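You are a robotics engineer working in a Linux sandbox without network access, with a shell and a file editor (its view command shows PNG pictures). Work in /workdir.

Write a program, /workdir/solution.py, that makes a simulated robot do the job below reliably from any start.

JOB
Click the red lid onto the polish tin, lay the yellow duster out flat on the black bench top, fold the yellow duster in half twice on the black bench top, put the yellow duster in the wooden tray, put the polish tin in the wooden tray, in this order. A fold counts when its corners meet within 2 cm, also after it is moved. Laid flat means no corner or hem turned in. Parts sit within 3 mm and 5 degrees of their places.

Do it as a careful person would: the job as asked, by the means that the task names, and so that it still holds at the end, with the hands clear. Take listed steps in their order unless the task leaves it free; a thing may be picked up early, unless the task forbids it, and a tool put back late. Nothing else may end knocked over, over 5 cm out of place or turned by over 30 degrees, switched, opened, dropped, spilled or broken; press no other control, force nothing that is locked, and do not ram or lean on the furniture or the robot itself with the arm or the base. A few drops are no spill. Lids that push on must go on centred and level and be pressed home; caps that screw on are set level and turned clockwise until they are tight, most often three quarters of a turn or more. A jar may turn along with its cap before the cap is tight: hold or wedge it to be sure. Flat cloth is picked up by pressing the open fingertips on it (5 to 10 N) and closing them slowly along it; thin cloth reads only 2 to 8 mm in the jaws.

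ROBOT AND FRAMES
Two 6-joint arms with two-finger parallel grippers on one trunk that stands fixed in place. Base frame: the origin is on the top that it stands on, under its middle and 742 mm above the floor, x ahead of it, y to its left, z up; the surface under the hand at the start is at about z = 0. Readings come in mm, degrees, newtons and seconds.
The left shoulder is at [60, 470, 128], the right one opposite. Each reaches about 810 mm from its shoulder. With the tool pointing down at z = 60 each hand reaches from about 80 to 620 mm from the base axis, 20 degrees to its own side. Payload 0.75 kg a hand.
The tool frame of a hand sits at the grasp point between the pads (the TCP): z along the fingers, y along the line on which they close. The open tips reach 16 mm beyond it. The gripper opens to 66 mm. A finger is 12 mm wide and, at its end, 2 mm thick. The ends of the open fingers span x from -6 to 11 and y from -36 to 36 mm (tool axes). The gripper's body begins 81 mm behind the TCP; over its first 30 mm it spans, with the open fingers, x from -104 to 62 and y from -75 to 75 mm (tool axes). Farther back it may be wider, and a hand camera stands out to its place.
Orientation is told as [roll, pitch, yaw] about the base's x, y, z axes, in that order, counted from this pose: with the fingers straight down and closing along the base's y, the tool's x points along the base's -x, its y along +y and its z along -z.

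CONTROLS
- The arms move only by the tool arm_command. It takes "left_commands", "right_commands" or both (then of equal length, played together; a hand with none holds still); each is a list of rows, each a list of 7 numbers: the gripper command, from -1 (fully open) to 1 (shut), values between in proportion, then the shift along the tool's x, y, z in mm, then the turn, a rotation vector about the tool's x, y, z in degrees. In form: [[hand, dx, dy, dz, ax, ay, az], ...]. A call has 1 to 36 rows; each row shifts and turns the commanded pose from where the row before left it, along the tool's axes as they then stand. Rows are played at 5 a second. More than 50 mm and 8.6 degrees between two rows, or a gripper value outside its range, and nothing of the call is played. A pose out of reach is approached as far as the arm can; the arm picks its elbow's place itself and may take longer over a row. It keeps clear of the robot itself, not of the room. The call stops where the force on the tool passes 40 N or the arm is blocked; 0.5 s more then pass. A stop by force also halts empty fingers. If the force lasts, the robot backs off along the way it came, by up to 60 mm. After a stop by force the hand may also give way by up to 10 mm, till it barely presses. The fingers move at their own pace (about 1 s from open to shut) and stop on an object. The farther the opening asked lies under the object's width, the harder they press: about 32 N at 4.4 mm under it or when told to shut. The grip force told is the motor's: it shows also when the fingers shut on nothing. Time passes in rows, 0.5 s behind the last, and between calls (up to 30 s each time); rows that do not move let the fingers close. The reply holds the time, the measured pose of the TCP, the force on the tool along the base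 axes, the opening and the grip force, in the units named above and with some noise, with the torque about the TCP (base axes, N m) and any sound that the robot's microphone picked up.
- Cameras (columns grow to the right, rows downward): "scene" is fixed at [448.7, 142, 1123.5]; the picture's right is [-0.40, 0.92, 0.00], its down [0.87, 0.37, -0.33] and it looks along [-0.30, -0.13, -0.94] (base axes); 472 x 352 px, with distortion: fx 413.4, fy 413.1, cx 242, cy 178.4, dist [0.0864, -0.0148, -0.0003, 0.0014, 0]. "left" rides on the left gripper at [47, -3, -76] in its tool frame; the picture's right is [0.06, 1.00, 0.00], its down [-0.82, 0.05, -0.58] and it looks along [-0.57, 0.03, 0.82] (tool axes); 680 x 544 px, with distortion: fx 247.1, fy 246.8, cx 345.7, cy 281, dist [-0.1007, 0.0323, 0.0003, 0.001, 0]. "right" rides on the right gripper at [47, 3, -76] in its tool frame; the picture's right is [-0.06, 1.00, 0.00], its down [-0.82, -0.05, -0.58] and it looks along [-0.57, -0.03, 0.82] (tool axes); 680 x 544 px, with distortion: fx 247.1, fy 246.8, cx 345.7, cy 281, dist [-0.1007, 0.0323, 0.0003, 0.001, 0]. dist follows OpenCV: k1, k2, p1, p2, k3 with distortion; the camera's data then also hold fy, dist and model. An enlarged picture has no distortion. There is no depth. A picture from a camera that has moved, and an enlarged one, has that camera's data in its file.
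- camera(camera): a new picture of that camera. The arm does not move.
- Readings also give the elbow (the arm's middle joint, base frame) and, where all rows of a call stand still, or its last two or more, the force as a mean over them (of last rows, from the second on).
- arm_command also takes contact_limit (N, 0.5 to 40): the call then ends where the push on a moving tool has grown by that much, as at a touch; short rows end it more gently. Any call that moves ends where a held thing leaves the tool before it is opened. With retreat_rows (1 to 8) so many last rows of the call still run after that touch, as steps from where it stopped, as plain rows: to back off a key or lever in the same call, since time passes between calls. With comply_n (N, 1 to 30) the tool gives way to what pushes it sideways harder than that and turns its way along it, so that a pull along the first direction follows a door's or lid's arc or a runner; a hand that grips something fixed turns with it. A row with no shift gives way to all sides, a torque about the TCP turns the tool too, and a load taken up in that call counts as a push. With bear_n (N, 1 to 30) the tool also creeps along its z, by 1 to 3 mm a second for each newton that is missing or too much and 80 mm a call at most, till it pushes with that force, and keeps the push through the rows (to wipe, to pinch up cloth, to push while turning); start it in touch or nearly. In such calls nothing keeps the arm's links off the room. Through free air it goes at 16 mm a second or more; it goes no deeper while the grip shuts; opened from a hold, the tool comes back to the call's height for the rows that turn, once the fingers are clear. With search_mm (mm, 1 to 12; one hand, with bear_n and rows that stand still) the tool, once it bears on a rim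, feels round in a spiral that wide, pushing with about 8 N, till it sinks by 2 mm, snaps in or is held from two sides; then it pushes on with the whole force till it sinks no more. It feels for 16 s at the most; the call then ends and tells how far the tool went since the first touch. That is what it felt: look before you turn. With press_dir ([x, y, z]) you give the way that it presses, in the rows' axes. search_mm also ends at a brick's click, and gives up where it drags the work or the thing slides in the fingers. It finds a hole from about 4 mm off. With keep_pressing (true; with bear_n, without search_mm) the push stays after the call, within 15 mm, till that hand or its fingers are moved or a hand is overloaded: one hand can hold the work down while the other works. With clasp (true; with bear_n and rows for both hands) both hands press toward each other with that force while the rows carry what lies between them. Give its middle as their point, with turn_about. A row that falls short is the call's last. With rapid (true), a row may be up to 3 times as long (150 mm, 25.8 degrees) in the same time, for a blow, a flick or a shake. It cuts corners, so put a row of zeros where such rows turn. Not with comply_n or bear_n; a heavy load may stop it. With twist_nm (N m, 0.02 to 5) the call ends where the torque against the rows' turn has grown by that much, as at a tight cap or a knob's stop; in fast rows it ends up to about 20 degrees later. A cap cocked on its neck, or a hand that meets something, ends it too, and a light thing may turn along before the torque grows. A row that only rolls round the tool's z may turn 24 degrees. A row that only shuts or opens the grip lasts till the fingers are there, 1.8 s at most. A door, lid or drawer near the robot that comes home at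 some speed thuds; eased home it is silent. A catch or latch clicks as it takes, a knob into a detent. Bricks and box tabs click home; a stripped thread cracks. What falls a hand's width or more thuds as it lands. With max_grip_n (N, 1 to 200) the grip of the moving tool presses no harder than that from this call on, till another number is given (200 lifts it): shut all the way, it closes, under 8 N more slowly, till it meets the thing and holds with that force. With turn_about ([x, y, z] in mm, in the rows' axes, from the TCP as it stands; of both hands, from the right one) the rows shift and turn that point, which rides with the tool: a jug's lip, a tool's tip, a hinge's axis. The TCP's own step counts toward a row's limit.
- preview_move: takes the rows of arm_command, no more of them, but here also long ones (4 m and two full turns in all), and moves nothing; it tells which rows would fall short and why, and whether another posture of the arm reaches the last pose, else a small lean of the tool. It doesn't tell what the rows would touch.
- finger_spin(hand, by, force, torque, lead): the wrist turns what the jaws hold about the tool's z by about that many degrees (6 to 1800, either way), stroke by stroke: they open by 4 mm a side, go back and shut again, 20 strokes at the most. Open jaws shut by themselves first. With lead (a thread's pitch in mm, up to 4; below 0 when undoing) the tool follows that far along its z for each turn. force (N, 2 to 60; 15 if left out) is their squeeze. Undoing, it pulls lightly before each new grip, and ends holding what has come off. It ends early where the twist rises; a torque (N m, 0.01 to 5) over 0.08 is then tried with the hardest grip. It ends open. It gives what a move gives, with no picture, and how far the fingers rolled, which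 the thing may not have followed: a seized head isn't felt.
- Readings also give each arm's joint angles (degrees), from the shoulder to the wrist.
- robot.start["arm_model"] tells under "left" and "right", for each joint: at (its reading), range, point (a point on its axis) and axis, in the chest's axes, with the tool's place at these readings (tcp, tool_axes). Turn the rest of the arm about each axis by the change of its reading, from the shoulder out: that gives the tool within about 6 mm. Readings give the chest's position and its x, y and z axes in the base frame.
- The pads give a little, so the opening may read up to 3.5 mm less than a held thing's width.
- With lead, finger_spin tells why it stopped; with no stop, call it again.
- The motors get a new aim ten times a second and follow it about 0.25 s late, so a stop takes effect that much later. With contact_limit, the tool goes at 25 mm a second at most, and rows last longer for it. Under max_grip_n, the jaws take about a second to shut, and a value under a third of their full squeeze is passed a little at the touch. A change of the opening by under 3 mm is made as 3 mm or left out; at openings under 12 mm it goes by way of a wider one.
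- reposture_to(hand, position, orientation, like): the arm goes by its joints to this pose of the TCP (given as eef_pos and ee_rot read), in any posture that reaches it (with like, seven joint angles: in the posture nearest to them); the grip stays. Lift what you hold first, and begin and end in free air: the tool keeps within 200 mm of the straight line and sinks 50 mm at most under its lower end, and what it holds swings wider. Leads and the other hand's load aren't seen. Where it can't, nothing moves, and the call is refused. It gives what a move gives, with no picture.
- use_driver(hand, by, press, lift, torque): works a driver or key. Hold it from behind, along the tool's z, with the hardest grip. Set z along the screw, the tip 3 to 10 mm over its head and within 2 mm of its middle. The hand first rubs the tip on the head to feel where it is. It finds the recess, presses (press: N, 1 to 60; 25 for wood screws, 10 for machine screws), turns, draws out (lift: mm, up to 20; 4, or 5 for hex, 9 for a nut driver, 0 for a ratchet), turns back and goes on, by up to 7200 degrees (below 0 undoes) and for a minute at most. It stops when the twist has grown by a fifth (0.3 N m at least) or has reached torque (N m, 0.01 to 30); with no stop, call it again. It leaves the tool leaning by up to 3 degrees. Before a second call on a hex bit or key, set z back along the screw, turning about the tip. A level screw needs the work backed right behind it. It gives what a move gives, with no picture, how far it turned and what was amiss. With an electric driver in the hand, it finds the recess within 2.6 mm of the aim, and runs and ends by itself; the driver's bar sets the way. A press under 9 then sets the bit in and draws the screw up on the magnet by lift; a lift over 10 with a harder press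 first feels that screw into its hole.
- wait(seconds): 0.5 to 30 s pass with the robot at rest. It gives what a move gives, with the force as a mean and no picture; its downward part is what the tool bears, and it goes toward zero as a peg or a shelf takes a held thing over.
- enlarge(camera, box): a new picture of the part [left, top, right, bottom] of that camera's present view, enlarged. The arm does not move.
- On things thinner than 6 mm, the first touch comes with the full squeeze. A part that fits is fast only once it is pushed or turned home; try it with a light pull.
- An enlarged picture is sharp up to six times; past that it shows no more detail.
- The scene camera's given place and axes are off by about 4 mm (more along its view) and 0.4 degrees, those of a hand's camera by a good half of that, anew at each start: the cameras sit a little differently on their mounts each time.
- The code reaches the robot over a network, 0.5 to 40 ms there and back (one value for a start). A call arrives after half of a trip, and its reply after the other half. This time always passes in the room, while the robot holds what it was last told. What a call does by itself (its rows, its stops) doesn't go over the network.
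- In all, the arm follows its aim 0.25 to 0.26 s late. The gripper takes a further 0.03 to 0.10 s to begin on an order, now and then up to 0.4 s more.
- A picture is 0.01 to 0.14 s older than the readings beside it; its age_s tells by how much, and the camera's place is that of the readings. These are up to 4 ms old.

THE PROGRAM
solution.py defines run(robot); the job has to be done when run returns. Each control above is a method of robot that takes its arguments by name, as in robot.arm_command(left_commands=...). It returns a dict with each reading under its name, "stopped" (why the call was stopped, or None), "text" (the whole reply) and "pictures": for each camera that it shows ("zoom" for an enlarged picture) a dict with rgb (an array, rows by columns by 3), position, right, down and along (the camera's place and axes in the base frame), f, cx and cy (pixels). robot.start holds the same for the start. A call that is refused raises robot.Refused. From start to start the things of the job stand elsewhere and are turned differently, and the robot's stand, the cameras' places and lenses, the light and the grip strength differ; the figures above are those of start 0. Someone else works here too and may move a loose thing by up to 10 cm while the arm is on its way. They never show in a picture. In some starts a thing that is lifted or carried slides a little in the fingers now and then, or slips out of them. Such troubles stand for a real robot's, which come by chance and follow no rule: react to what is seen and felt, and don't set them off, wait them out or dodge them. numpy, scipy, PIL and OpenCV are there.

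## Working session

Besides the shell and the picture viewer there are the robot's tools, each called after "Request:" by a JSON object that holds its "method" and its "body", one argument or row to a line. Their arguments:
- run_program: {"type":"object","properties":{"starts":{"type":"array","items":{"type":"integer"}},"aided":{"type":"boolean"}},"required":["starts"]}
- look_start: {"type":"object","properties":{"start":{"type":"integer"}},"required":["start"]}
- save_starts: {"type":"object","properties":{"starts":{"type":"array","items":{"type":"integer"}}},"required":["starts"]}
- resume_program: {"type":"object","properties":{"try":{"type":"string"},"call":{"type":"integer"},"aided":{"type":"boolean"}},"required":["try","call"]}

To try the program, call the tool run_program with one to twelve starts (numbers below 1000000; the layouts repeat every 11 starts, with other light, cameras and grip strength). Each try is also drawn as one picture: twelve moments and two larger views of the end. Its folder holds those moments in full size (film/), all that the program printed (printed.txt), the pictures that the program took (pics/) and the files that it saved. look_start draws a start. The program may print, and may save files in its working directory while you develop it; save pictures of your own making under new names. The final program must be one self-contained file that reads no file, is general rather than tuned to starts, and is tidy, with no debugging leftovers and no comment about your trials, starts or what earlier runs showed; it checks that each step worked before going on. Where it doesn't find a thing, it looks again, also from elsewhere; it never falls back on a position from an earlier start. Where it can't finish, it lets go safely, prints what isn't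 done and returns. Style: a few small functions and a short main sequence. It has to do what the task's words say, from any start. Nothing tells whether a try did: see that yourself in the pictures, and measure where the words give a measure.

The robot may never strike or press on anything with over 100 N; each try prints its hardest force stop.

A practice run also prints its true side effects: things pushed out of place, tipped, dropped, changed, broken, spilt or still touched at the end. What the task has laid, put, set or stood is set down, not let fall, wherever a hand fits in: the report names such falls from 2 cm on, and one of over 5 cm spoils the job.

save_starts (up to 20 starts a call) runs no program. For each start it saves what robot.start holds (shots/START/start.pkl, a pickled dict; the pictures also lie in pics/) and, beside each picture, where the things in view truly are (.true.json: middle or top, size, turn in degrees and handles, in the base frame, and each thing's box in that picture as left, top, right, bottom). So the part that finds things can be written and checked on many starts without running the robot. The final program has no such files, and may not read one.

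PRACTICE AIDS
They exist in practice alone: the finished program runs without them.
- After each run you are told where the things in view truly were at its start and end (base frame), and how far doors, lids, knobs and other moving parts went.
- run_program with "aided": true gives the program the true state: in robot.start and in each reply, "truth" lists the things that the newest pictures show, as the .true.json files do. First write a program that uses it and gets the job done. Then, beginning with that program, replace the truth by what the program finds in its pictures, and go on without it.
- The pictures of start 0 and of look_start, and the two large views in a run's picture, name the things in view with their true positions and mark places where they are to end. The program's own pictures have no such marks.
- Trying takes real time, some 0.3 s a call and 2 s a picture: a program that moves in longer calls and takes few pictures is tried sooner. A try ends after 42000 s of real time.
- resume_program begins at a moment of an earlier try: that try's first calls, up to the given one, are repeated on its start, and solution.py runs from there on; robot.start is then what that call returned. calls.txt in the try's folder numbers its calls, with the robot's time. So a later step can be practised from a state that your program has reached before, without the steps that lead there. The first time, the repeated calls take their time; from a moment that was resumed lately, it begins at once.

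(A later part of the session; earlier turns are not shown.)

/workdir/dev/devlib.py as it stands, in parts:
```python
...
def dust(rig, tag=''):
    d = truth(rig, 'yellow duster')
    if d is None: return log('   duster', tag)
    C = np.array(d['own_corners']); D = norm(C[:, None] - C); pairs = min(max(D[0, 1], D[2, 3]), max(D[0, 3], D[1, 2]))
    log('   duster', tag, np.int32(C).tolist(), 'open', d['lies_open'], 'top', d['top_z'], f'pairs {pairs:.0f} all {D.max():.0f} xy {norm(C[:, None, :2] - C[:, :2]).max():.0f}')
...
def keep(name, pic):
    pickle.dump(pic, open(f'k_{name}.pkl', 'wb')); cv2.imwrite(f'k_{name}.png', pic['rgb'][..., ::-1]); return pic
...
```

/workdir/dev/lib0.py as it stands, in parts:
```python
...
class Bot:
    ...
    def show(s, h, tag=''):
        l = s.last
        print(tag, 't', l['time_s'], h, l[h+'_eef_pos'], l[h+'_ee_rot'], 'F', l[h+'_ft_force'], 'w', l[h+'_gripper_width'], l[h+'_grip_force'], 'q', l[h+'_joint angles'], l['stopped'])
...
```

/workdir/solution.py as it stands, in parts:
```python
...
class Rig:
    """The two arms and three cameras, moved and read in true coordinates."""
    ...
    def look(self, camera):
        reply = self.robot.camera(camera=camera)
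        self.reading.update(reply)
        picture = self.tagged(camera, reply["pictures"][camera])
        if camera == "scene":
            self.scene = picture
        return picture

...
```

```bash
cd /workdir && sed -n '362,393p' runs/080_start329/calls.txt | tr '\n' ';'; echo; echo; sed -n '164,193p' runs/080_start327/calls.txt | tr '\n' ';'; echo; ls runs/080_start329/film runs/080_start327/film; cat dev/cached.py; cat dev/e43.py; cat dev/full.py; cat build.sh; cat src/c_rig.py
```

```text
362 553.4 s arm_command;363 554.2 s arm_command;364 555.1 s arm_command;365 555.8 s arm_command;366 555.9 s camera;367 556.7 s arm_command;368 558.2 s arm_command;369 559.2 s arm_command;370 560.1 s arm_command;371 561.1 s arm_command;372 562.9 s arm_command;373 564.5 s arm_command;374 565.4 s arm_command;375 566.4 s arm_command;376 567.3 s arm_command;377 569.1 s arm_command;378 570.2 s arm_command;379 575.6 s arm_command;380 580.7 s arm_command;381 582.9 s arm_command;382 583.8 s arm_command;383 587.6 s arm_command;384 587.6 s camera;385 587.7 s camera;386 587.8 s camera;387 590.3 s arm_command;388 590.4 s camera;389 590.4 s camera;390 590.5 s camera;391 593.9 s arm_command;392 593.9 s camera;393 594.0 s camera;

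164 220.2 s arm_command;165 221.2 s arm_command;166 224.9 s arm_command;167 224.9 s camera;168 224.9 s enlarge;169 228.4 s arm_command;170 230.3 s arm_command;171 231.0 s arm_command;172 231.7 s arm_command;173 232.7 s arm_command;174 232.7 s camera;175 233.4 s arm_command;176 234.9 s arm_command;177 235.8 s arm_command;178 236.7 s arm_command;179 237.7 s arm_command;180 239.4 s arm_command;181 240.9 s arm_command;182 241.8 s arm_command;183 242.7 s arm_command;184 243.6 s arm_command;185 245.4 s arm_command;186 246.5 s arm_command;187 252.2 s arm_command;188 257.5 s arm_command;189 260.1 s arm_command;190 261.0 s arm_command;191 264.9 s arm_command;192 264.9 s camera;193 264.9 s camera;
runs/080_start327/film:
00_0s.png
01_474s.png
02_581s.png
03_736s.png
04_806s.png
05_891s.png
06_939s.png
07_986s.png
08_1013s.png
09_1078s.png
10_1107s.png
11_1121s.png

runs/080_start329/film:
00_0s.png
01_61s.png
02_109s.png
03_197s.png
04_324s.png
05_396s.png
06_473s.png
07_538s.png
08_594s.png
09_605s.png
10_637s.png
11_647s.png
@hooked('calibrate')
def _(old, rig):
    f = [x for x in sorted(glob.glob(f'/workdir/runs/*_start{start_no()}/cal.pkl')) if int(x.split('/')[3][:3]) >= 7]
    if f: rig.calibration = Calibration(pickle.load(open(f[-1], 'rb'))[1])
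    else: old(rig); pickle.dump((None, rig.calibration.values), open('cal.pkl', 'wb'))
for name in ('pat', 'lies_smooth'): told(name)
@hooked('settle', Rig)
def _(old, rig, goals, within=2.0, tries=3):
    out = old(rig, goals, within, tries)
    if tries == 1: rig.look('scene'); dust(rig, f'settled goal {[np.round(fingertips(p[:2]), 1).tolist() for p in goals.values()]} tips {[np.round(fingertips(rig.pose(h)), 1).tolist() for h in goals]}')
    return out
def run(robot):
    rig = begin(robot); log('T', time.time()); rig.front = find_front(rig)
    points = survey(rig, 6); turn_over(rig, points, 0); points = survey(rig, 6); points = pat(rig, points, -X, 0); put_in_tray(rig, points); park(rig)
    log('T', time.time())
CAP = 1e9
for name in 'put_lid_on press_lid move_tin fetch draw_out fold_once fold_again turn_strip turn_over carry_by_faces take_by_faces slide put_in_tray bring_over lay_out'.split(): told(name)
@hooked('survey')
def _(old, rig, *a):
    if not a and rig.reading['time_s'] > CAP: raise Trouble('time is up')
    return old(rig, *a)
@hooked('plan_sheet')
def _(old, rig, points, edge, drape, *a):
    out = old(rig, points, edge, drape, *a)
    if out: log(f"> sheet {'-x' if drape.drag == 70 else '+x' if drape.drag < 50 else '*x'} twist {drape.twist:.0f} length {edge.length:.0f} worth {edge.worth:.2f}")
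    return out
@hooked('undisturbed')
def _(old, rig):
    out = old(rig)
    if not out: log('   DISTURBED', now(rig))
    return out
@hooked('locate_tray')
def _(old, rig):
    t = old(rig); log('   tray', t.middle, round(bearing(t.length)), (truth(rig, 'wooden tray') or {}).get('centre')); return t
@hooked('find_tin')
def _(old, rig):
    t = old(rig); log('   tin', now(rig), t, (truth(rig, 'polish tin lid') or {}).get('centre')); return t
@hooked('follow')
def _(old, rig, paths, pace, rest=0):
    old(rig, paths, pace, rest)
    if rest and norm(np.subtract(*[p[-1][0] for p in paths.values()])) < 400: keep(f'{N[0]:02d}hang', rig.look(rig.near)); dust(rig, f'hang w={[rig.width(h) for h in HANDS]}')
@hooked('press_and_shut')
def _(old, rig, draws, pinch):
    old(rig, draws, pinch)
    if pinch.layers[0]: log('   shut', now(rig), pinch.opening, {h: rig.width(h) for h in draws})
@hooked('nudge', Rig)
def _(old, rig, paths, **k):
    old(rig, paths, **k)
    if k.get('bear_n') == 5 and 'keep_pressing' not in k: log('   slid, off by', *[rig.pose(h)[0] - p[-1][0] for h, p in paths.items()])
@hooked('tug')
def _(old, rig, pulls):
    log(f'> tug {now(rig)}', *[f"{h} pull at {fingertips(p)[:2]} way {w[:2]} lean {np.degrees(np.arccos(-p[1][2, 2])):.0f};" for h, (p, w) in pulls.items()]); old(rig, pulls)
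@hooked('survey')
def _(old, rig, *a):
    points = old(rig, *a)
    if cover(points) > 0.88: log('   flaws', [(int(c.place[0]), int(c.place[1]), round(c.short), bool(c.sharp)) for c in whole_square(points)])
    return points
@hooked('find_front')
def _(old, rig):
    out = old(rig); log('   front', out); return out
@hooked('plan_courses')
def _(old, courses, k):
    out = old(courses, k)
    if out: log('   plan', {h: (c[0].tilt, c[-5].tilt, [round(np.degrees(np.arcsin(abs(out[h][i][1][:, 2] @ np.cross(c[i].way, Z))))) for i in (0, -1)], c[4].tip, c[-5].tip, round(bearing(c[-1].way))) for h, c in courses.items()})
    return out
S = dict(k=0)
@hooked('part')
def _(old, plans, start, stop=None):
    S['k'] = (start, stop) if not isinstance(plans['left'][0], Station) else 0; return old(plans, start, stop)
@hooked('move', Rig)
def _(old, rig, paths, *a, **k):
    tag, S['k'] = S['k'], 0; out = old(rig, paths, *a, **k)
    names = {(5, 8): 'shut', (8, -3): 'down', (13, -3): 'down'}
    if tag in names:
        goal = [np.round(fingertips(p[-1][:2]), 1).tolist() for p in (paths[h] for h in HANDS)]
        if 'truth' in rig.reading: keep(f'{N[0]:02d}{names[tag]}', rig.look_at(at(rig.pose('left')[0] + rig.pose('right')[0], 0) / 2, 170)); rig.look('scene')
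        dust(rig, f"{names[tag]} {now(rig)} goal {goal} tips {[np.round(fingertips(rig.pose(h)), 1).tolist() for h in HANDS]} w={[rig.width(h) for h in HANDS]}")
    return out
@hooked('iron')
def _(old, rig, pulls):
    log(f'> iron {now(rig)}', *[f"{h} pull at {fingertips(p)[:2]} way {w[:2]} lean {np.degrees(np.arccos(-p[1][2, 2])):.0f};" for h, (p, w) in pulls.items()]); old(rig, pulls)
#!/bin/bash
cd /workdir; cat src/[a-y]_*.py dev/devlib.py "$@" > solution.py; python3 -m py_compile solution.py

# ---------------------------------------------------------------- the robot

def row(a, b, opening):
    """The row of an arm command that leads from pose a to pose b."""
    return [round(float(v), 4) for v in (1 - 2 * opening / WIDEST, *a[1].T @ (b[0] - a[0]), *turn_between(a[1], b[1]))]


class Rig:
    """The two arms and three cameras, moved and read in true coordinates."""

    PLAY = vec(0.33, 0.46, 0.42, 0.15, 0.12, 0.25)  # how far friction keeps each joint behind its command

    def __init__(self, robot):
        self.robot, self.reading, self.calibration = robot, dict(robot.start), Calibration()
        self.command, self.heard = {hand: self.joints(hand) for hand in HANDS}, ""
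        self.opening = {hand: WIDEST if self.width(hand) > 60 else 0.0 for hand in HANDS}
        self.scene = self.tagged("scene", robot.start["pictures"].get("scene") or robot.camera(camera="scene")["pictures"]["scene"])

    def read_pose(self, hand):
        rot = Rotation.from_euler("xyz", self.reading[hand + "_ee_rot"], degrees=True).as_matrix() @ FINGERS_DOWN
        return vec(*self.reading[hand + "_eef_pos"]), rot

    def joints(self, hand):
        roll = self.reading[hand + "_joint angles"][4] * (-1 if hand == "left" else 1)
        return inverse(hand, *self.read_pose(hand), roll)

    def pose(self, hand):
        return self.calibration.true_pose(hand, self.joints(hand))

    def width(self, hand):
        return self.reading[hand + "_gripper_width"]

    def tagged(self, camera, picture):
        point, rot = (np.zeros(3), np.eye(3)) if camera == "scene" else self.read_pose(camera)
        mount = rot.T @ (picture["position"] - point), rot.T @ camera_axes(picture)
        joints = None if camera == "scene" else self.joints(camera)
        return self.calibration.correct({**picture, "camera": camera, "mount": mount, "joints": joints})

    def look(self, camera):
        reply = self.robot.camera(camera=camera)
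        self.reading.update(reply)
        picture = self.tagged(camera, reply["pictures"][camera])
        if camera == "scene":
            self.scene = picture
        return picture

    def look_at(self, middle, half):
        """The scene camera's enlarged picture of a square of the bench."""
        scene = self.calibration.correct(self.scene)
        pixels = project(scene, [middle + half * heading(angle) for angle in range(0, 360, 45)])
        size = vec(*scene["rgb"].shape[1::-1])
        low = np.clip(pixels.min(0), 0, size - 24)
        box = [int(v) for v in (*low, *np.clip(pixels.max(0), low + 24, size))]
        return self.tagged("scene", self.robot.enlarge(camera="scene", box=box)["pictures"]["zoom"])

    def play(self, tracks, rest=0, **options):
        """Send each hand along its track of (joint angles, opening), one entry a row. True if nothing stopped it."""
        rows, ends = {}, {}
        for hand, track in tracks.items():
            before, rows[hand] = self.joints(hand), []
            lag, pose = self.command[hand] - before, forward(hand, self.command[hand])
            for q, opening in track:
                lag, before = np.clip(lag + 5 * wrap(q - before), -self.PLAY, self.PLAY), q
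                last, pose = pose, forward(hand, q + lag)
                rows[hand].append(row(last, pose, opening))
            rows[hand] += [row(pose, pose, track[-1][1])] * rest
            ends[hand], self.opening[hand] = before + lag, track[-1][1]
        finished = self.send(rows, **options)
        for hand in tracks:
            lag = np.clip(wrap(ends[hand] - self.joints(hand)), -self.PLAY, self.PLAY)
            self.command[hand] = self.joints(hand) + lag * finished
        return finished

    def send(self, rows, **options):
        steps = np.concatenate(list(rows.values()))
        if norm(steps[:, 1:4]).max() > 49.5 or norm(steps[:, 4:]).max() > 8.5:
            options["rapid"] = True
        for first in range(0, len(next(iter(rows.values()))), 36):
            self.reading.update(self.robot.arm_command(**{hand + "_commands": r[first:first + 36] for hand, r in rows.items()}, **options))
            self.heard += " ".join(line for line in self.reading["text"].splitlines() if line.startswith("heard"))
            if self.reading["stopped"]:
                return False
        return True

    def move(self, paths, pace=45.0, ease=False, rest=0, **options):
        """Move hands together in straight lines through their poses, at `pace` mm a row. A third entry sets the opening."""
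        now = {hand: (*self.pose(hand), self.opening[hand]) for hand in paths}
        tracks = {hand: [(self.joints(hand), None)] for hand in paths}
        for goals in zip(*paths.values()):
            goals = {hand: (*goal, now[hand][2])[:3] for hand, goal in zip(paths, goals)}
            twist = {hand: turn_between(now[hand][1], goals[hand][1]) for hand in paths}
            length = max(max(norm(goals[hand][0] - now[hand][0]) / pace, norm(twist[hand]) / max(pace / 4, 6)) for hand in paths)
            shares = np.linspace(0, 1, int(np.ceil(length * (1.3 if ease else 1) + 1e-6)) + 1)[1:]
            for share in shares - np.sin(2 * np.pi * shares) / 10 if ease else shares:
                for hand, (point, rot, _) in now.items():
                    pose = point + share * (goals[hand][0] - point), rot @ turn(share * twist[hand])
                    tracks[hand].append((self.calibration.joints_for(hand, *pose, tracks[hand][-1][0][3]), goals[hand][2]))
            now = goals
        return self.play({hand: track[1:] for hand, track in tracks.items()}, rest, **options)

    def swing(self, goals, pace=70.0, rest=0):
        """Move hands together to their poses by turning each joint evenly, for long ways through free air."""
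        starts = {hand: self.joints(hand) for hand in goals}
        ends = {hand: self.calibration.joints_for(hand, *goal[:2]) for hand, goal in goals.items()}
        length = 1.0
        for hand in goals:
            poses = [forward(hand, q) for q in np.linspace(starts[hand], ends[hand], 9)]
            for (a, rot_a), (b, rot_b) in zip(poses, poses[1:]):
                length = max(length, 8 * norm(b - a) / pace, 32 * norm(turn_between(rot_a, rot_b)) / pace)
        shares = np.linspace(0, 1, int(np.ceil(length)) + 2)[1:]
        shares -= np.sin(2 * np.pi * shares) / 16
        return self.play({hand: [(starts[hand] + share * (ends[hand] - starts[hand]), (*goal, self.opening[hand])[2]) for share in shares]
                          for hand, goal in goals.items()}, rest)

    def settle(self, goals, within=2.0, tries=3):
        """Correct the hands' poses till they are within so many mm of their goals. True if they are."""
        for left in range(tries, -1, -1):
            off = {hand: [goal] for hand, goal in goals.items() if norm(self.pose(hand)[0] - goal[0]) > within}
            if not off or not left:
                return not off
            self.move(off)

    def nudge(self, paths, **options):
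        """Move hands by the steps between their poses, one a row: for hands that press on something and lag their command."""
        rows = {}
        for hand, path in paths.items():
            read = [forward(hand, self.calibration.joints_for(hand, *pose[:2], self.joints(hand)[3])) for pose in path]
            openings = [(*pose, self.opening[hand])[2] for pose in path[1:]]
            rows[hand], self.opening[hand] = [row(*step) for step in zip(read, read[1:], openings)], openings[-1]
        self.send(rows, **options)
        self.command.update({hand: self.joints(hand) for hand in paths})

    def grip(self, hands, opening, rows=1, **options):
        """Set the fingers' opening and stand still for so many rows."""
        self.opening.update({hand: opening for hand in hands})
        self.send({hand: [[1 - 2 * opening / WIDEST] + [0] * 6] * rows for hand in hands}, **options)

    def lift(self, hands, way=24):
        """Take hands that have been pressing straight up."""
        self.nudge({hand: [raised(self.pose(hand), z) for z in np.linspace(0, way, 4)] for hand in hands})
```

```bash
cd /workdir && python3 - <<'E'
import cv2,numpy as np
t=[]
for p in ['080_start329/pics/393_zoom','080_start329/pics/399_scene','080_start329/pics/418_scene','080_start327/pics/191_zoom','080_start327/pics/197_scene','080_start327/pics/217_scene']:
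    t.append(cv2.resize(cv2.imread(f'runs/{p}.png'),(520,390)))
cv2.imwrite('v/z.png',np.vstack([np.hstack(t[:3]),np.hstack(t[3:])]))
E
```

```text
(no output)
```

View /workdir/v/z.png

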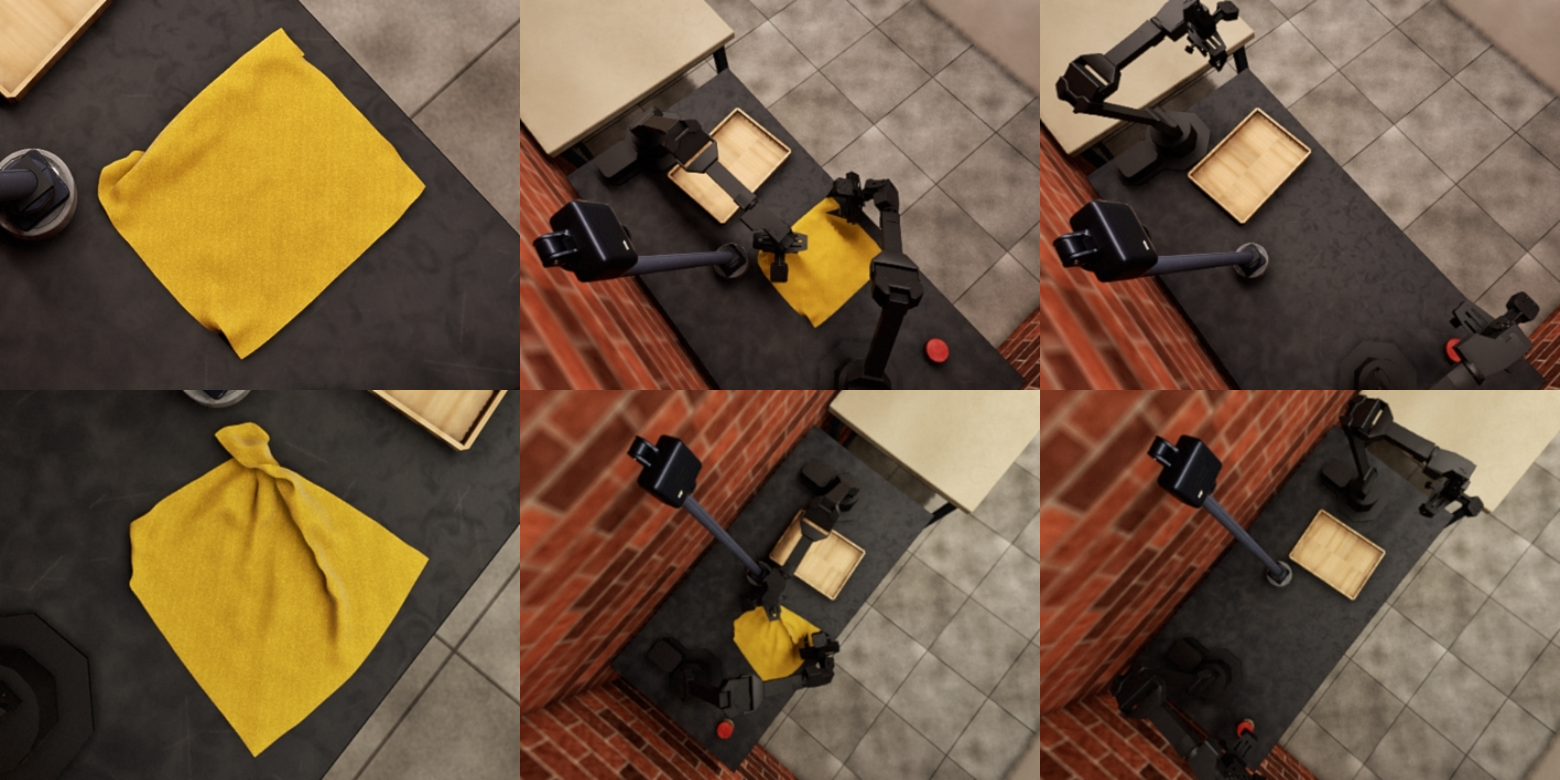

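```bash
cd /workdir && cat dev/devlib.py | head -90; cat dev/stages.py | head -40; cat src/g_shape.py | sed -n '1,16p;66,170p'
```

```text
import pickle, time, os, json, glob
np.set_printoptions(precision=1, suppress=True, linewidth=200)
T0 = time.time(); N = [0]
def log(*a):
    with open('log.txt', 'a') as f: print(*a, file=f)
def start_no(): return int(os.getcwd().split('start')[-1].split('_')[0])
def run_no(): return int(os.getcwd().split('/')[-1][:3]) if 'runs' in os.getcwd() else 0
def now(rig): return f"t={rig.reading['time_s']:.0f}"
def truth(rig, name):
    return ([x for x in rig.reading.get('truth', []) if x['name'] == name and ('centre' in x or 'bench' in name)] + [None])[0]
def true_corners(rig):
    d = truth(rig, 'yellow duster'); return None if d is None else np.array(d['own_corners'])
def dust(rig, tag=''):
    d = truth(rig, 'yellow duster')
    if d is None: return log('   duster', tag)
    C = np.array(d['own_corners']); D = norm(C[:, None] - C); pairs = min(max(D[0, 1], D[2, 3]), max(D[0, 3], D[1, 2]))
    log('   duster', tag, np.int32(C).tolist(), 'open', d['lies_open'], 'top', d['top_z'], f'pairs {pairs:.0f} all {D.max():.0f} xy {norm(C[:, None, :2] - C[:, :2]).max():.0f}')
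def show(rig, tag, hands=HANDS):
    for h in hands:
        p, R = rig.pose(h)
        log(f"   {tag} {now(rig)} {h} tip={fingertips((p, R))} z={np.round(R[:,2],2).tolist()} F={rig.reading[h+'_ft_force']} w={rig.width(h)} q={rig.joints(h)} {rig.reading['stopped'] or ''}")
def keep(name, pic):
    pickle.dump(pic, open(f'k_{name}.pkl', 'wb')); cv2.imwrite(f'k_{name}.png', pic['rgb'][..., ::-1]); return pic
def hooked(name, owner=None):
    def wrapper(f):
        if owner: old = getattr(owner, name); setattr(owner, name, lambda *a, **k: f(old, *a, **k))
        else: old = globals()[name]; globals()[name] = lambda *a, **k: f(old, *a, **k)
    return wrapper
def told(name):
    @hooked(name)
    def _(old, rig, *a, **k):
        log(f'> {name} {now(rig)}', *[x if not isinstance(x, np.ndarray) or x.size < 4 else '.' for x in a if not isinstance(x, (dict, list, Tray))]); out = old(rig, *a, **k)
        if isinstance(out, (bool, np.bool_)): log(f'< {name} {out}')
        return out
@hooked('look_at', Rig)
def _(old, rig, *a): rig.last = old(rig, *a); return rig.last
@hooked('send', Rig)
def _(old, rig, rows, **k):
    ok = old(rig, rows, **k)
    if not ok: log('   STOP', now(rig), rig.reading['stopped'], {h: (fingertips(rig.pose(h)), rig.reading[h + '_ft_force']) for h in rows})
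    return ok
@hooked('survey')
def _(old, rig, *a):
    points = old(rig, *a); N[0] += 1; keep(f'{N[0]:02d}lie', rig.last); q = corners(points)
    if 'truth' in rig.reading: rig.look('scene')
    dust(rig, f"LIE {N[0]} {now(rig)} cover={cover(points):.3f} sides={sides(q)} frame={sides(frame(points))[:2]}")
    pickle.dump((points, truth(rig, 'yellow duster'), rig.calibration.values), open(f't_{N[0]:02d}lie.pkl', 'wb')); return points
@hooked('pinch_up')
def _(old, rig, poses, pinch, *a):
    out = old(rig, poses, pinch, *a)
    log(f'   pinch {now(rig)} {tuple(pinch)} {out}', *[f"{h} at {fingertips(p)[:2]} closing {bearing(p[1][:, 1]):.0f} lean {np.degrees(np.arccos(-p[1][2, 2])):.0f} w={rig.width(h)}" for h, p in poses.items()]); return out
@hooked('calibrate')
def _(old, rig):
    old(rig); pickle.dump((None, rig.calibration.values), open('cal.pkl', 'wb'))
def begin(robot):
    rig = Rig(robot); rig.near, rig.far = HANDS if start_no() % 11 == 7 else HANDS[::-1]; calibrate(rig); return rig
"""contact sheets of the flat / strip / packet stage of clean runs"""
import glob,cv2,numpy as np,sys,json,runpy
G=runpy.run_path('/workdir/solution.py')['run'].__globals__
def load(p):
    d=json.load(open(p[:-4]+'.json')); d={k:(np.array(v,float) if isinstance(v,list) else v) for k,v in d.items()}; d['rgb']=cv2.imread(p)[...,::-1].copy(); d['camera']='scene'; return d
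rows={'flat':[],'strip':[],'packet':[]}
for d in sorted(glob.glob(f'runs/{sys.argv[1]}_*')):
    z=sorted(glob.glob(d+'/pics/*_zoom.png'),key=lambda p:int(p.split('/')[-1].split('_')[0]))[4:]; S=[]
    for p in z:
        P=G['find_duster'](load(p))
        if P is None: S.append('?'); continue
        P=G['evened'](P); s=np.sort(G['sides'](G['frame'](P))[:2]); full=G['area'](P)/s.prod()
        S.append('F' if G['cover'](P)>0.93 else 'S' if full>0.88 and abs(s[0]-157)<25 and s[1]>290 else 'P' if full>0.85 and s[1]<185 and s[0]>135 else '.')
    S=''.join(S); print(d,S)
    k=S.rfind('FS'); j=S.find('P',k)
    for name,i in (('flat',k),('strip',k+1),('packet',j)):
        im=cv2.imread(z[i]); w=480; h=360; im=cv2.resize(im,(w,int(w*im.shape[0]/im.shape[1])),interpolation=cv2.INTER_AREA)
        t=np.zeros((h,w,3),np.uint8); t[:min(h,im.shape[0])]=im[:h]; cv2.putText(t,d[-3:]+' '+z[i].split('/')[-1][:-9],(5,20),0,0.6,(0,0,255),2); rows[name].append(t)
for name,T in rows.items():
    while len(T)%4: T.append(T[0]*0)
    cv2.imwrite(f'v/{name}.png',np.vstack([np.hstack(T[i:i+4]) for i in range(0,len(T),4)]))


# ---------------------------------------------------------------- the duster's shape

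SIDE = 314.0  # the duster's side
Edge = namedtuple("Edge", "worth a b length")  # a stretch of the outline, counter-clockwise from a to b
Corner = namedtuple("Corner", "place out tip short sharp")  # where it belongs, its way out, the outline's tip there and its state


def evened(points):
    """An outline made counter-clockwise and smooth, with a point every 2 mm."""
    points = gaussian_filter1d(points[::1 if cv2.contourArea(np.float32(points[:, :2]), True) > 0 else -1], 1.0, axis=0, mode="wrap")
    way = np.r_[0, np.cumsum(norm(np.diff(points, axis=0)))]
    return np.column_stack([np.interp(np.arange(0, way[-1], 2), way, column) for column in (points * vec(1, 1, 0)).T])


def edges(points):
    """The stretches between kinks of the outline that two hands can take."""
    found, likeness = kinks(points)
    stretches = {(i, j): np.roll(points, -found[i], 0)[:(found[j] - found[i]) % len(points) + 1] for i, j in permutations(range(len(found)), 2)}
    return [edge_along(stretch, likeness[list(ends)]) for ends, stretch in stretches.items()
            if norm(stretch[-1] - stretch[0]) > max(135, 1.5 * len(stretch))]


def frame(points):
    """The corners of the smallest rectangle round an outline."""
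    return np.column_stack([cv2.boxPoints(cv2.minAreaRect(np.float32(points[:, :2]))), np.zeros(4)])


def corners(points):
    """The four points of a roughly rectangular outline that reach farthest into the corners of its frame."""
    box = frame(points)
    ways = unit(box - np.roll(box, 1, 0)) + unit(box - np.roll(box, -1, 0))
    return points[(points @ ways.T).argmax(0)]


def by_hand(rig, quad):
    """The corners of a rectangle in pairs, by the hand on whose side they lie."""
    return dict(zip((rig.far, rig.near), np.split(quad[np.argsort(quad[:, 1] * side(rig.near))], 2)))


def sides(quad):
    return norm(quad - np.roll(quad, 1, 0))


def squared(points):
    """The points at which the straightened sides of a roughly rectangular outline meet."""
    quad, lines = corners(points), []
    for a, b in zip(quad, np.roll(quad, 1, 0)):
        along, aside = (points - a) @ (b - a) / norm(b - a) ** 2, (points - a) @ np.cross(unit(b - a), Z)
        dx, dy, x, y = cv2.fitLine(np.float32(points[(abs(along - 0.5) < 0.36) & (abs(aside) < 50), :2]), cv2.DIST_HUBER, 0, 0.01, 0.01)[:, 0]
        lines.append(np.cross(vec(x, y, 1), vec(x + dx, y + dy, 1)))
    meetings = np.cross(lines, np.roll(lines, 1, 0))
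    return meetings / meetings[:, 2:] - Z


def whole_square(points):
    """The corners of the whole duster, laid over a nearly flat outline. The tip of one that is turned in is not sharp."""
    quad, bend, found = squared(points), bends(points, 20), []
    angle = np.degrees(np.angle((((quad - quad.mean(0)) @ [1, 1j, 0]) ** 4).sum())) / 4
    for out in map(heading, angle + np.arange(0, 360, 90)):
        place = quad.mean(0) + SIDE / np.sqrt(2) * out
        k = (points @ out - 100 * (np.abs((points - place) @ np.cross(out, Z)) > 16)).argmax()
        found.append(Corner(place, out, points[k], (place - points[k]) @ out, bend[k] > 56))
    return found


def flaw(corner):
    return max(corner.short, 0) + 10 * (not corner.sharp)


def flawed_sides(points):
    """The sides of a nearly flat duster, worth the more the worse their corners lie: held corners come to the front, where they can be mended."""
    square = whole_square(points)
    return [Edge(0.5 + sum(np.interp([flaw(a), flaw(b)], (8, 22), (0, 1))), a.place, b.place, SIDE - 3) for a, b in zip(square, square[1:] + square[:1])]


def is_flat(points, slack=0):
    """Whether the outline is the whole square, with no corner or hem missing."""
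    return cover(points) > 0.97 - slack / 500 and sides(corners(points)).min() > SIDE - 15 - slack and max(map(flaw, whole_square(points))) < 13 + slack


def is_folded(points, length, width, slack=0):
    """Whether the outline fills a rectangle no larger than well met corners make it."""
    excess = np.sort(sides(frame(points))[:2]) - (width, length)
    return np.abs(excess).max() < 14 + slack and excess.sum() < 16.5 + slack and area(points) > (0.9 - slack / 200) * length * width
```

```bash
cd /workdir && cat > dev/which.py <<'E'
import glob,cv2,numpy as np,sys,json,runpy,types
G=runpy.run_path('/workdir/solution.py')['run'].__globals__
np.set_printoptions(precision=0,suppress=True,linewidth=200)
def load(p):
    d=json.load(open(p[:-4]+'.json')); d={k:(np.array(v,float) if isinstance(v,list) else v) for k,v in d.items()}; d['rgb']=cv2.imread(p)[...,::-1].copy(); d['camera']='scene'; return d
rig=types.SimpleNamespace(near='right',far='left')
for p,laid in (('080_start329/pics/393_zoom',[1,0,0]),('080_start327/pics/191_zoom',[-1,0,0]),('080_start327/pics/191_zoom',[1,0,0])):
    P=G['evened'](G['find_duster'](load(f'runs/{p}.png'))); print(p,G['cover'](P))
    for w,e,d in G['choices'](rig,P,np.array(laid,float),0)[:4]:
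        f=G['plan_sheet'](rig,P,e,d,48,5)
        print(round(w,2),e.a,e.b,round(e.length),round(e.worth,2),'twist',round(d.twist),'touch',d.touch,'drag',d.drag,'plan',bool(f))
        if f:
            for h,pl in f[0].items(): print('    ',h,[G['fingertips'](q[:2]) .round().tolist() for q in [pl.pinch]+pl.up+pl.down+pl.away])
E
python3 dev/which.py
cat > dev/e44.py <<'E'
def run(robot):
    rig = Rig(robot)
    for c in ('scene', 'left', 'right'): keep(c, rig.look(c))
    show(rig, 'now'); dust(rig, 'now')
E
./build.sh dev/e44.py
```

```text
080_start329/pics/393_zoom 0.8377385329063214
1.67 [  62. -282.    0.] [ 356. -280.    0.] 304 1.67 twist 90 touch [  52. -178.    0.] drag 104.0 plan False
0.6 [359. -22.   0.] [119. -21.   0.] 240 0.6 twist -90 touch [  52. -146.    0.] drag 104.0 plan True
     left [[110.0, -42.0, 1.0], [121.0, -56.0, 84.0], [98.0, -32.0, 174.0], [73.0, -6.0, 270.0], [49.0, -3.0, 306.0], [35.0, -16.0, 310.0], [31.0, -35.0, 310.0], [71.0, -33.0, 271.0], [175.0, -29.0, 218.0], [335.0, -30.0, 115.0], [422.0, -30.0, 23.0], [443.0, -30.0, 19.0], [451.0, -30.0, 19.0], [460.0, -30.0, 19.0], [466.0, -30.0, 37.0], [467.0, -31.0, 95.0]]
     right [[325.0, -38.0, 8.0], [313.0, -58.0, 90.0], [289.0, -64.0, 177.0], [244.0, -92.0, 273.0], [176.0, -146.0, 307.0], [100.0, -191.0, 307.0], [37.0, -219.0, 307.0], [74.0, -219.0, 271.0], [174.0, -219.0, 221.0], [329.0, -219.0, 116.0], [413.0, -219.0, 23.0], [433.0, -219.0, 19.0], [441.0, -219.0, 19.0], [449.0, -219.0, 19.0], [454.0, -219.0, 37.0], [454.0, -219.0, 94.0]]
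0.59 [359. -22.   0.] [132. -32.   0.] 227 0.59 twist -93 touch [  52. -139.    0.] drag 104.0 plan True
     left [[133.0, -47.0, 0.0], [145.0, -60.0, 84.0], [121.0, -40.0, 179.0], [90.0, -20.0, 278.0], [63.0, -17.0, 314.0], [41.0, -27.0, 316.0], [31.0, -45.0, 317.0], [71.0, -42.0, 278.0], [177.0, -40.0, 226.0], [340.0, -39.0, 120.0], [429.0, -39.0, 25.0], [450.0, -40.0, 19.0], [458.0, -40.0, 19.0], [468.0, -40.0, 19.0], [473.0, -40.0, 37.0], [474.0, -40.0, 95.0]]
     right [[324.0, -38.0, 8.0], [312.0, -60.0, 91.0], [287.0, -64.0, 178.0], [242.0, -88.0, 274.0], [174.0, -137.0, 308.0], [99.0, -179.0, 308.0], [37.0, -204.0, 308.0], [74.0, -204.0, 272.0], [174.0, -204.0, 222.0], [330.0, -204.0, 117.0], [414.0, -204.0, 24.0], [434.0, -204.0, 19.0], [441.0, -204.0, 19.0], [450.0, -204.0, 19.0], [455.0, -204.0, 37.0], [455.0, -204.0, 94.0]]
0.56 [ 356. -280.    0.] [359. -22.   0.] 258 1.61 twist 1 touch [  52. -155.    0.] drag 104.0 plan True
     left [[339.0, -53.0, 6.0], [319.0, -65.0, 89.0], [307.0, -65.0, 174.0], [262.0, -68.0, 270.0], [182.0, -69.0, 304.0], [101.0, -69.0, 303.0], [31.0, -70.0, 305.0], [74.0, -69.0, 267.0], [174.0, -69.0, 218.0], [328.0, -69.0, 113.0], [411.0, -69.0, 21.0], [431.0, -69.0, 18.0], [438.0, -71.0, 19.0], [447.0, -71.0, 19.0], [457.0, -69.0, 37.0], [457.0, -69.0, 94.0]]
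     right [[338.0, -248.0, 6.0], [319.0, -236.0, 89.0], [306.0, -236.0, 176.0], [260.0, -237.0, 272.0], [181.0, -239.0, 306.0], [101.0, -240.0, 306.0], [37.0, -240.0, 306.0], [74.0, -240.0, 270.0], [174.0, -240.0, 220.0], [329.0, -240.0, 115.0], [413.0, -240.0, 22.0], [433.0, -240.0, 18.0], [441.0, -240.0, 18.0], [449.0, -240.0, 18.0], [454.0, -240.0, 36.0], [454.0, -240.0, 93.0]]
080_start327/pics/191_zoom 0.8043751161224197
1.06 [  81. -268.    0.] [ 324. -327.    0.] 251 1.06 twist 104 touch [  52. -151.    0.] drag 104.0 plan False
0.96 [342. -17.   0.] [109. -40.   0.] 234 0.96 twist -96 touch [  52. -143.    0.] drag 104.0 plan True
     left [[109.0, -48.0, 0.0], [122.0, -60.0, 84.0], [100.0, -43.0, 185.0], [71.0, -32.0, 291.0], [46.0, -19.0, 321.0], [34.0, -28.0, 324.0], [31.0, -44.0, 324.0], [71.0, -41.0, 285.0], [179.0, -39.0, 233.0], [344.0, -39.0, 126.0], [437.0, -40.0, 29.0], [457.0, -39.0, 19.0], [466.0, -40.0, 19.0], [475.0, -40.0, 19.0], [480.0, -40.0, 37.0], [481.0, -40.0, 95.0]]
     right [[309.0, -37.0, 8.0], [298.0, -60.0, 91.0], [274.0, -64.0, 176.0], [233.0, -90.0, 272.0], [169.0, -142.0, 306.0], [97.0, -186.0, 306.0], [37.0, -212.0, 306.0], [74.0, -212.0, 270.0], [174.0, -212.0, 221.0], [328.0, -212.0, 115.0], [412.0, -212.0, 23.0], [432.0, -212.0, 19.0], [440.0, -212.0, 19.0], [448.0, -212.0, 19.0], [453.0, -212.0, 37.0], [453.0, -212.0, 94.0]]
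0.91 [ 324. -327.    0.] [342. -17.   0.] 311 0.91 twist 3 touch [  52. -182.    0.] drag 104.0 plan True
     left [[319.0, -47.0, 3.0], [303.0, -58.0, 87.0], [293.0, -59.0, 173.0], [251.0, -66.0, 272.0], [173.0, -69.0, 306.0], [97.0, -71.0, 306.0], [37.0, -72.0, 306.0], [74.0, -71.0, 269.0], [174.0, -69.0, 218.0], [331.0, -69.0, 112.0], [416.0, -70.0, 21.0], [436.0, -70.0, 17.0], [445.0, -71.0, 18.0], [453.0, -71.0, 18.0], [459.0, -72.0, 37.0], [460.0, -73.0, 94.0]]
     right [[306.0, -294.0, 3.0], [291.0, -281.0, 87.0], [280.0, -283.0, 174.0], [240.0, -286.0, 270.0], [167.0, -289.0, 304.0], [95.0, -291.0, 304.0], [37.0, -293.0, 304.0], [74.0, -293.0, 268.0], [174.0, -293.0, 219.0], [330.0, -293.0, 113.0], [414.0, -293.0, 20.0], [434.0, -293.0, 15.0], [441.0, -293.0, 15.0], [450.0, -293.0, 15.0], [455.0, -293.0, 33.0], [455.0, -293.0, 90.0]]
0.79 [342. -17.   0.] [142. -42.   0.] 202 0.79 twist -97 touch [  52. -127.    0.] drag 104.0 plan True
     left [[142.0, -64.0, 2.0], [156.0, -77.0, 86.0], [129.0, -53.0, 173.0], [94.0, -28.0, 271.0], [64.0, -19.0, 304.0], [42.0, -25.0, 307.0], [31.0, -40.0, 308.0], [71.0, -38.0, 270.0], [175.0, -35.0, 218.0], [334.0, -35.0, 114.0], [421.0, -35.0, 22.0], [442.0, -35.0, 19.0], [450.0, -35.0, 19.0], [458.0, -35.0, 19.0], [464.0, -36.0, 37.0], [465.0, -36.0, 95.0]]
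     right [[331.0, -48.0, 3.0], [335.0, -65.0, 87.0], [308.0, -67.0, 165.0], [262.0, -91.0, 260.0], [190.0, -146.0, 294.0], [107.0, -190.0, 294.0], [37.0, -214.0, 294.0], [74.0, -214.0, 258.0], [172.0, -214.0, 208.0], [323.0, -214.0, 105.0], [404.0, -214.0, 16.0], [423.0, -214.0, 15.0], [434.0, -214.0, 15.0], [446.0, -214.0, 15.0], [453.0, -214.0, 33.0], [453.0, -214.0, 90.0]]
080_start327/pics/191_zoom 0.8043751161224197
1.06 [  81. -268.    0.] [ 324. -327.    0.] 251 1.06 twist 104 touch [  52. -151.    0.] drag 104.0 plan False
0.96 [342. -17.   0.] [109. -40.   0.] 234 0.96 twist -96 touch [  52. -143.    0.] drag 104.0 plan True
     left [[109.0, -48.0, 0.0], [122.0, -60.0, 84.0], [100.0, -43.0, 185.0], [71.0, -32.0, 291.0], [46.0, -19.0, 321.0], [34.0, -28.0, 324.0], [31.0, -44.0, 324.0], [71.0, -41.0, 285.0], [179.0, -39.0, 233.0], [344.0, -39.0, 126.0], [437.0, -40.0, 29.0], [457.0, -39.0, 19.0], [466.0, -40.0, 19.0], [475.0, -40.0, 19.0], [480.0, -40.0, 37.0], [481.0, -40.0, 95.0]]
     right [[309.0, -37.0, 8.0], [298.0, -60.0, 91.0], [274.0, -64.0, 176.0], [233.0, -90.0, 272.0], [169.0, -142.0, 306.0], [97.0, -186.0, 306.0], [37.0, -212.0, 306.0], [74.0, -212.0, 270.0], [174.0, -212.0, 221.0], [328.0, -212.0, 115.0], [412.0, -212.0, 23.0], [432.0, -212.0, 19.0], [440.0, -212.0, 19.0], [448.0, -212.0, 19.0], [453.0, -212.0, 37.0], [453.0, -212.0, 94.0]]
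0.79 [342. -17.   0.] [142. -42.   0.] 202 0.79 twist -97 touch [  52. -127.    0.] drag 104.0 plan True
     left [[142.0, -64.0, 2.0], [156.0, -77.0, 86.0], [129.0, -53.0, 173.0], [94.0, -28.0, 271.0], [64.0, -19.0, 304.0], [42.0, -25.0, 307.0], [31.0, -40.0, 308.0], [71.0, -38.0, 270.0], [175.0, -35.0, 218.0], [334.0, -35.0, 114.0], [421.0, -35.0, 22.0], [442.0, -35.0, 19.0], [450.0, -35.0, 19.0], [458.0, -35.0, 19.0], [464.0, -36.0, 37.0], [465.0, -36.0, 95.0]]
     right [[331.0, -48.0, 3.0], [335.0, -65.0, 87.0], [308.0, -67.0, 165.0], [262.0, -91.0, 260.0], [190.0, -146.0, 294.0], [107.0, -190.0, 294.0], [37.0, -214.0, 294.0], [74.0, -214.0, 258.0], [172.0, -214.0, 208.0], [323.0, -214.0, 105.0], [404.0, -214.0, 16.0], [423.0, -214.0, 15.0], [434.0, -214.0, 15.0], [446.0, -214.0, 15.0], [453.0, -214.0, 33.0], [453.0, -214.0, 90.0]]
0.73 [ 324. -327.    0.] [342. -17.   0.] 311 0.91 twist 3 touch [  52. -182.    0.] drag 104.0 plan True
     left [[319.0, -47.0, 3.0], [303.0, -58.0, 87.0], [293.0, -59.0, 173.0], [251.0, -66.0, 272.0], [173.0, -69.0, 306.0], [97.0, -71.0, 306.0], [37.0, -72.0, 306.0], [74.0, -71.0, 269.0], [174.0, -69.0, 218.0], [331.0, -69.0, 112.0], [416.0, -70.0, 21.0], [436.0, -70.0, 17.0], [445.0, -71.0, 18.0], [453.0, -71.0, 18.0], [459.0, -72.0, 37.0], [460.0, -73.0, 94.0]]
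     right [[306.0, -294.0, 3.0], [291.0, -281.0, 87.0], [280.0, -283.0, 174.0], [240.0, -286.0, 270.0], [167.0, -289.0, 304.0], [95.0, -291.0, 304.0], [37.0, -293.0, 304.0], [74.0, -293.0, 268.0], [174.0, -293.0, 219.0], [330.0, -293.0, 113.0], [414.0, -293.0, 20.0], [434.0, -293.0, 15.0], [441.0, -293.0, 15.0], [450.0, -293.0, 15.0], [455.0, -293.0, 33.0], [455.0, -293.0, 90.0]]
```

Request:
{"method": "resume_program", "body": {
  "try": "080_start327",
  "call": 188,
  "aided": true
}}

```text
start 327: the program ran to its end; ended at 258 s after 4 calls; force stops 0; side effects: po cloth is still touched; picture: runs/081_start327/film.png
truly, at the start (base frame, mm): polish tin middle [338.0, -382.0, 18.0], turned -163.0 degrees; polish tin lid middle [314.0, -189.0, 7.0], turned -130.0 degrees; yellow duster middle [-141.0, -80.0, 25.0], its own corners [[-93.0, -109.0, 1.0], [-103.0, 23.0, 2.0], [-108.0, -115.0, 35.0], [-178.0, -186.0, 1.0]], 20% lying open; black bench top top [90.0, 0.0, 0.0], turned 90.0 degrees; wooden tray top [132.0, 213.0, 6.0], turned 95.0 degrees; wooden tray middle [132.0, 213.0, 14.0], turned 95.0 degrees
truly, at the end (base frame, mm): yellow duster middle [370.0, -104.0, 8.0], its own corners [[426.0, -19.0, -2.0], [427.0, -206.0, 7.0], [179.0, -174.0, 1.0], [261.0, -39.0, 9.0]], 54% lying open; black bench top top [90.0, 0.0, 0.0], turned 90.0 degrees; wooden tray top [132.0, 213.0, 6.0], turned 95.0 degrees; wooden tray middle [132.0, 213.0, 14.0], turned 95.0 degrees
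```

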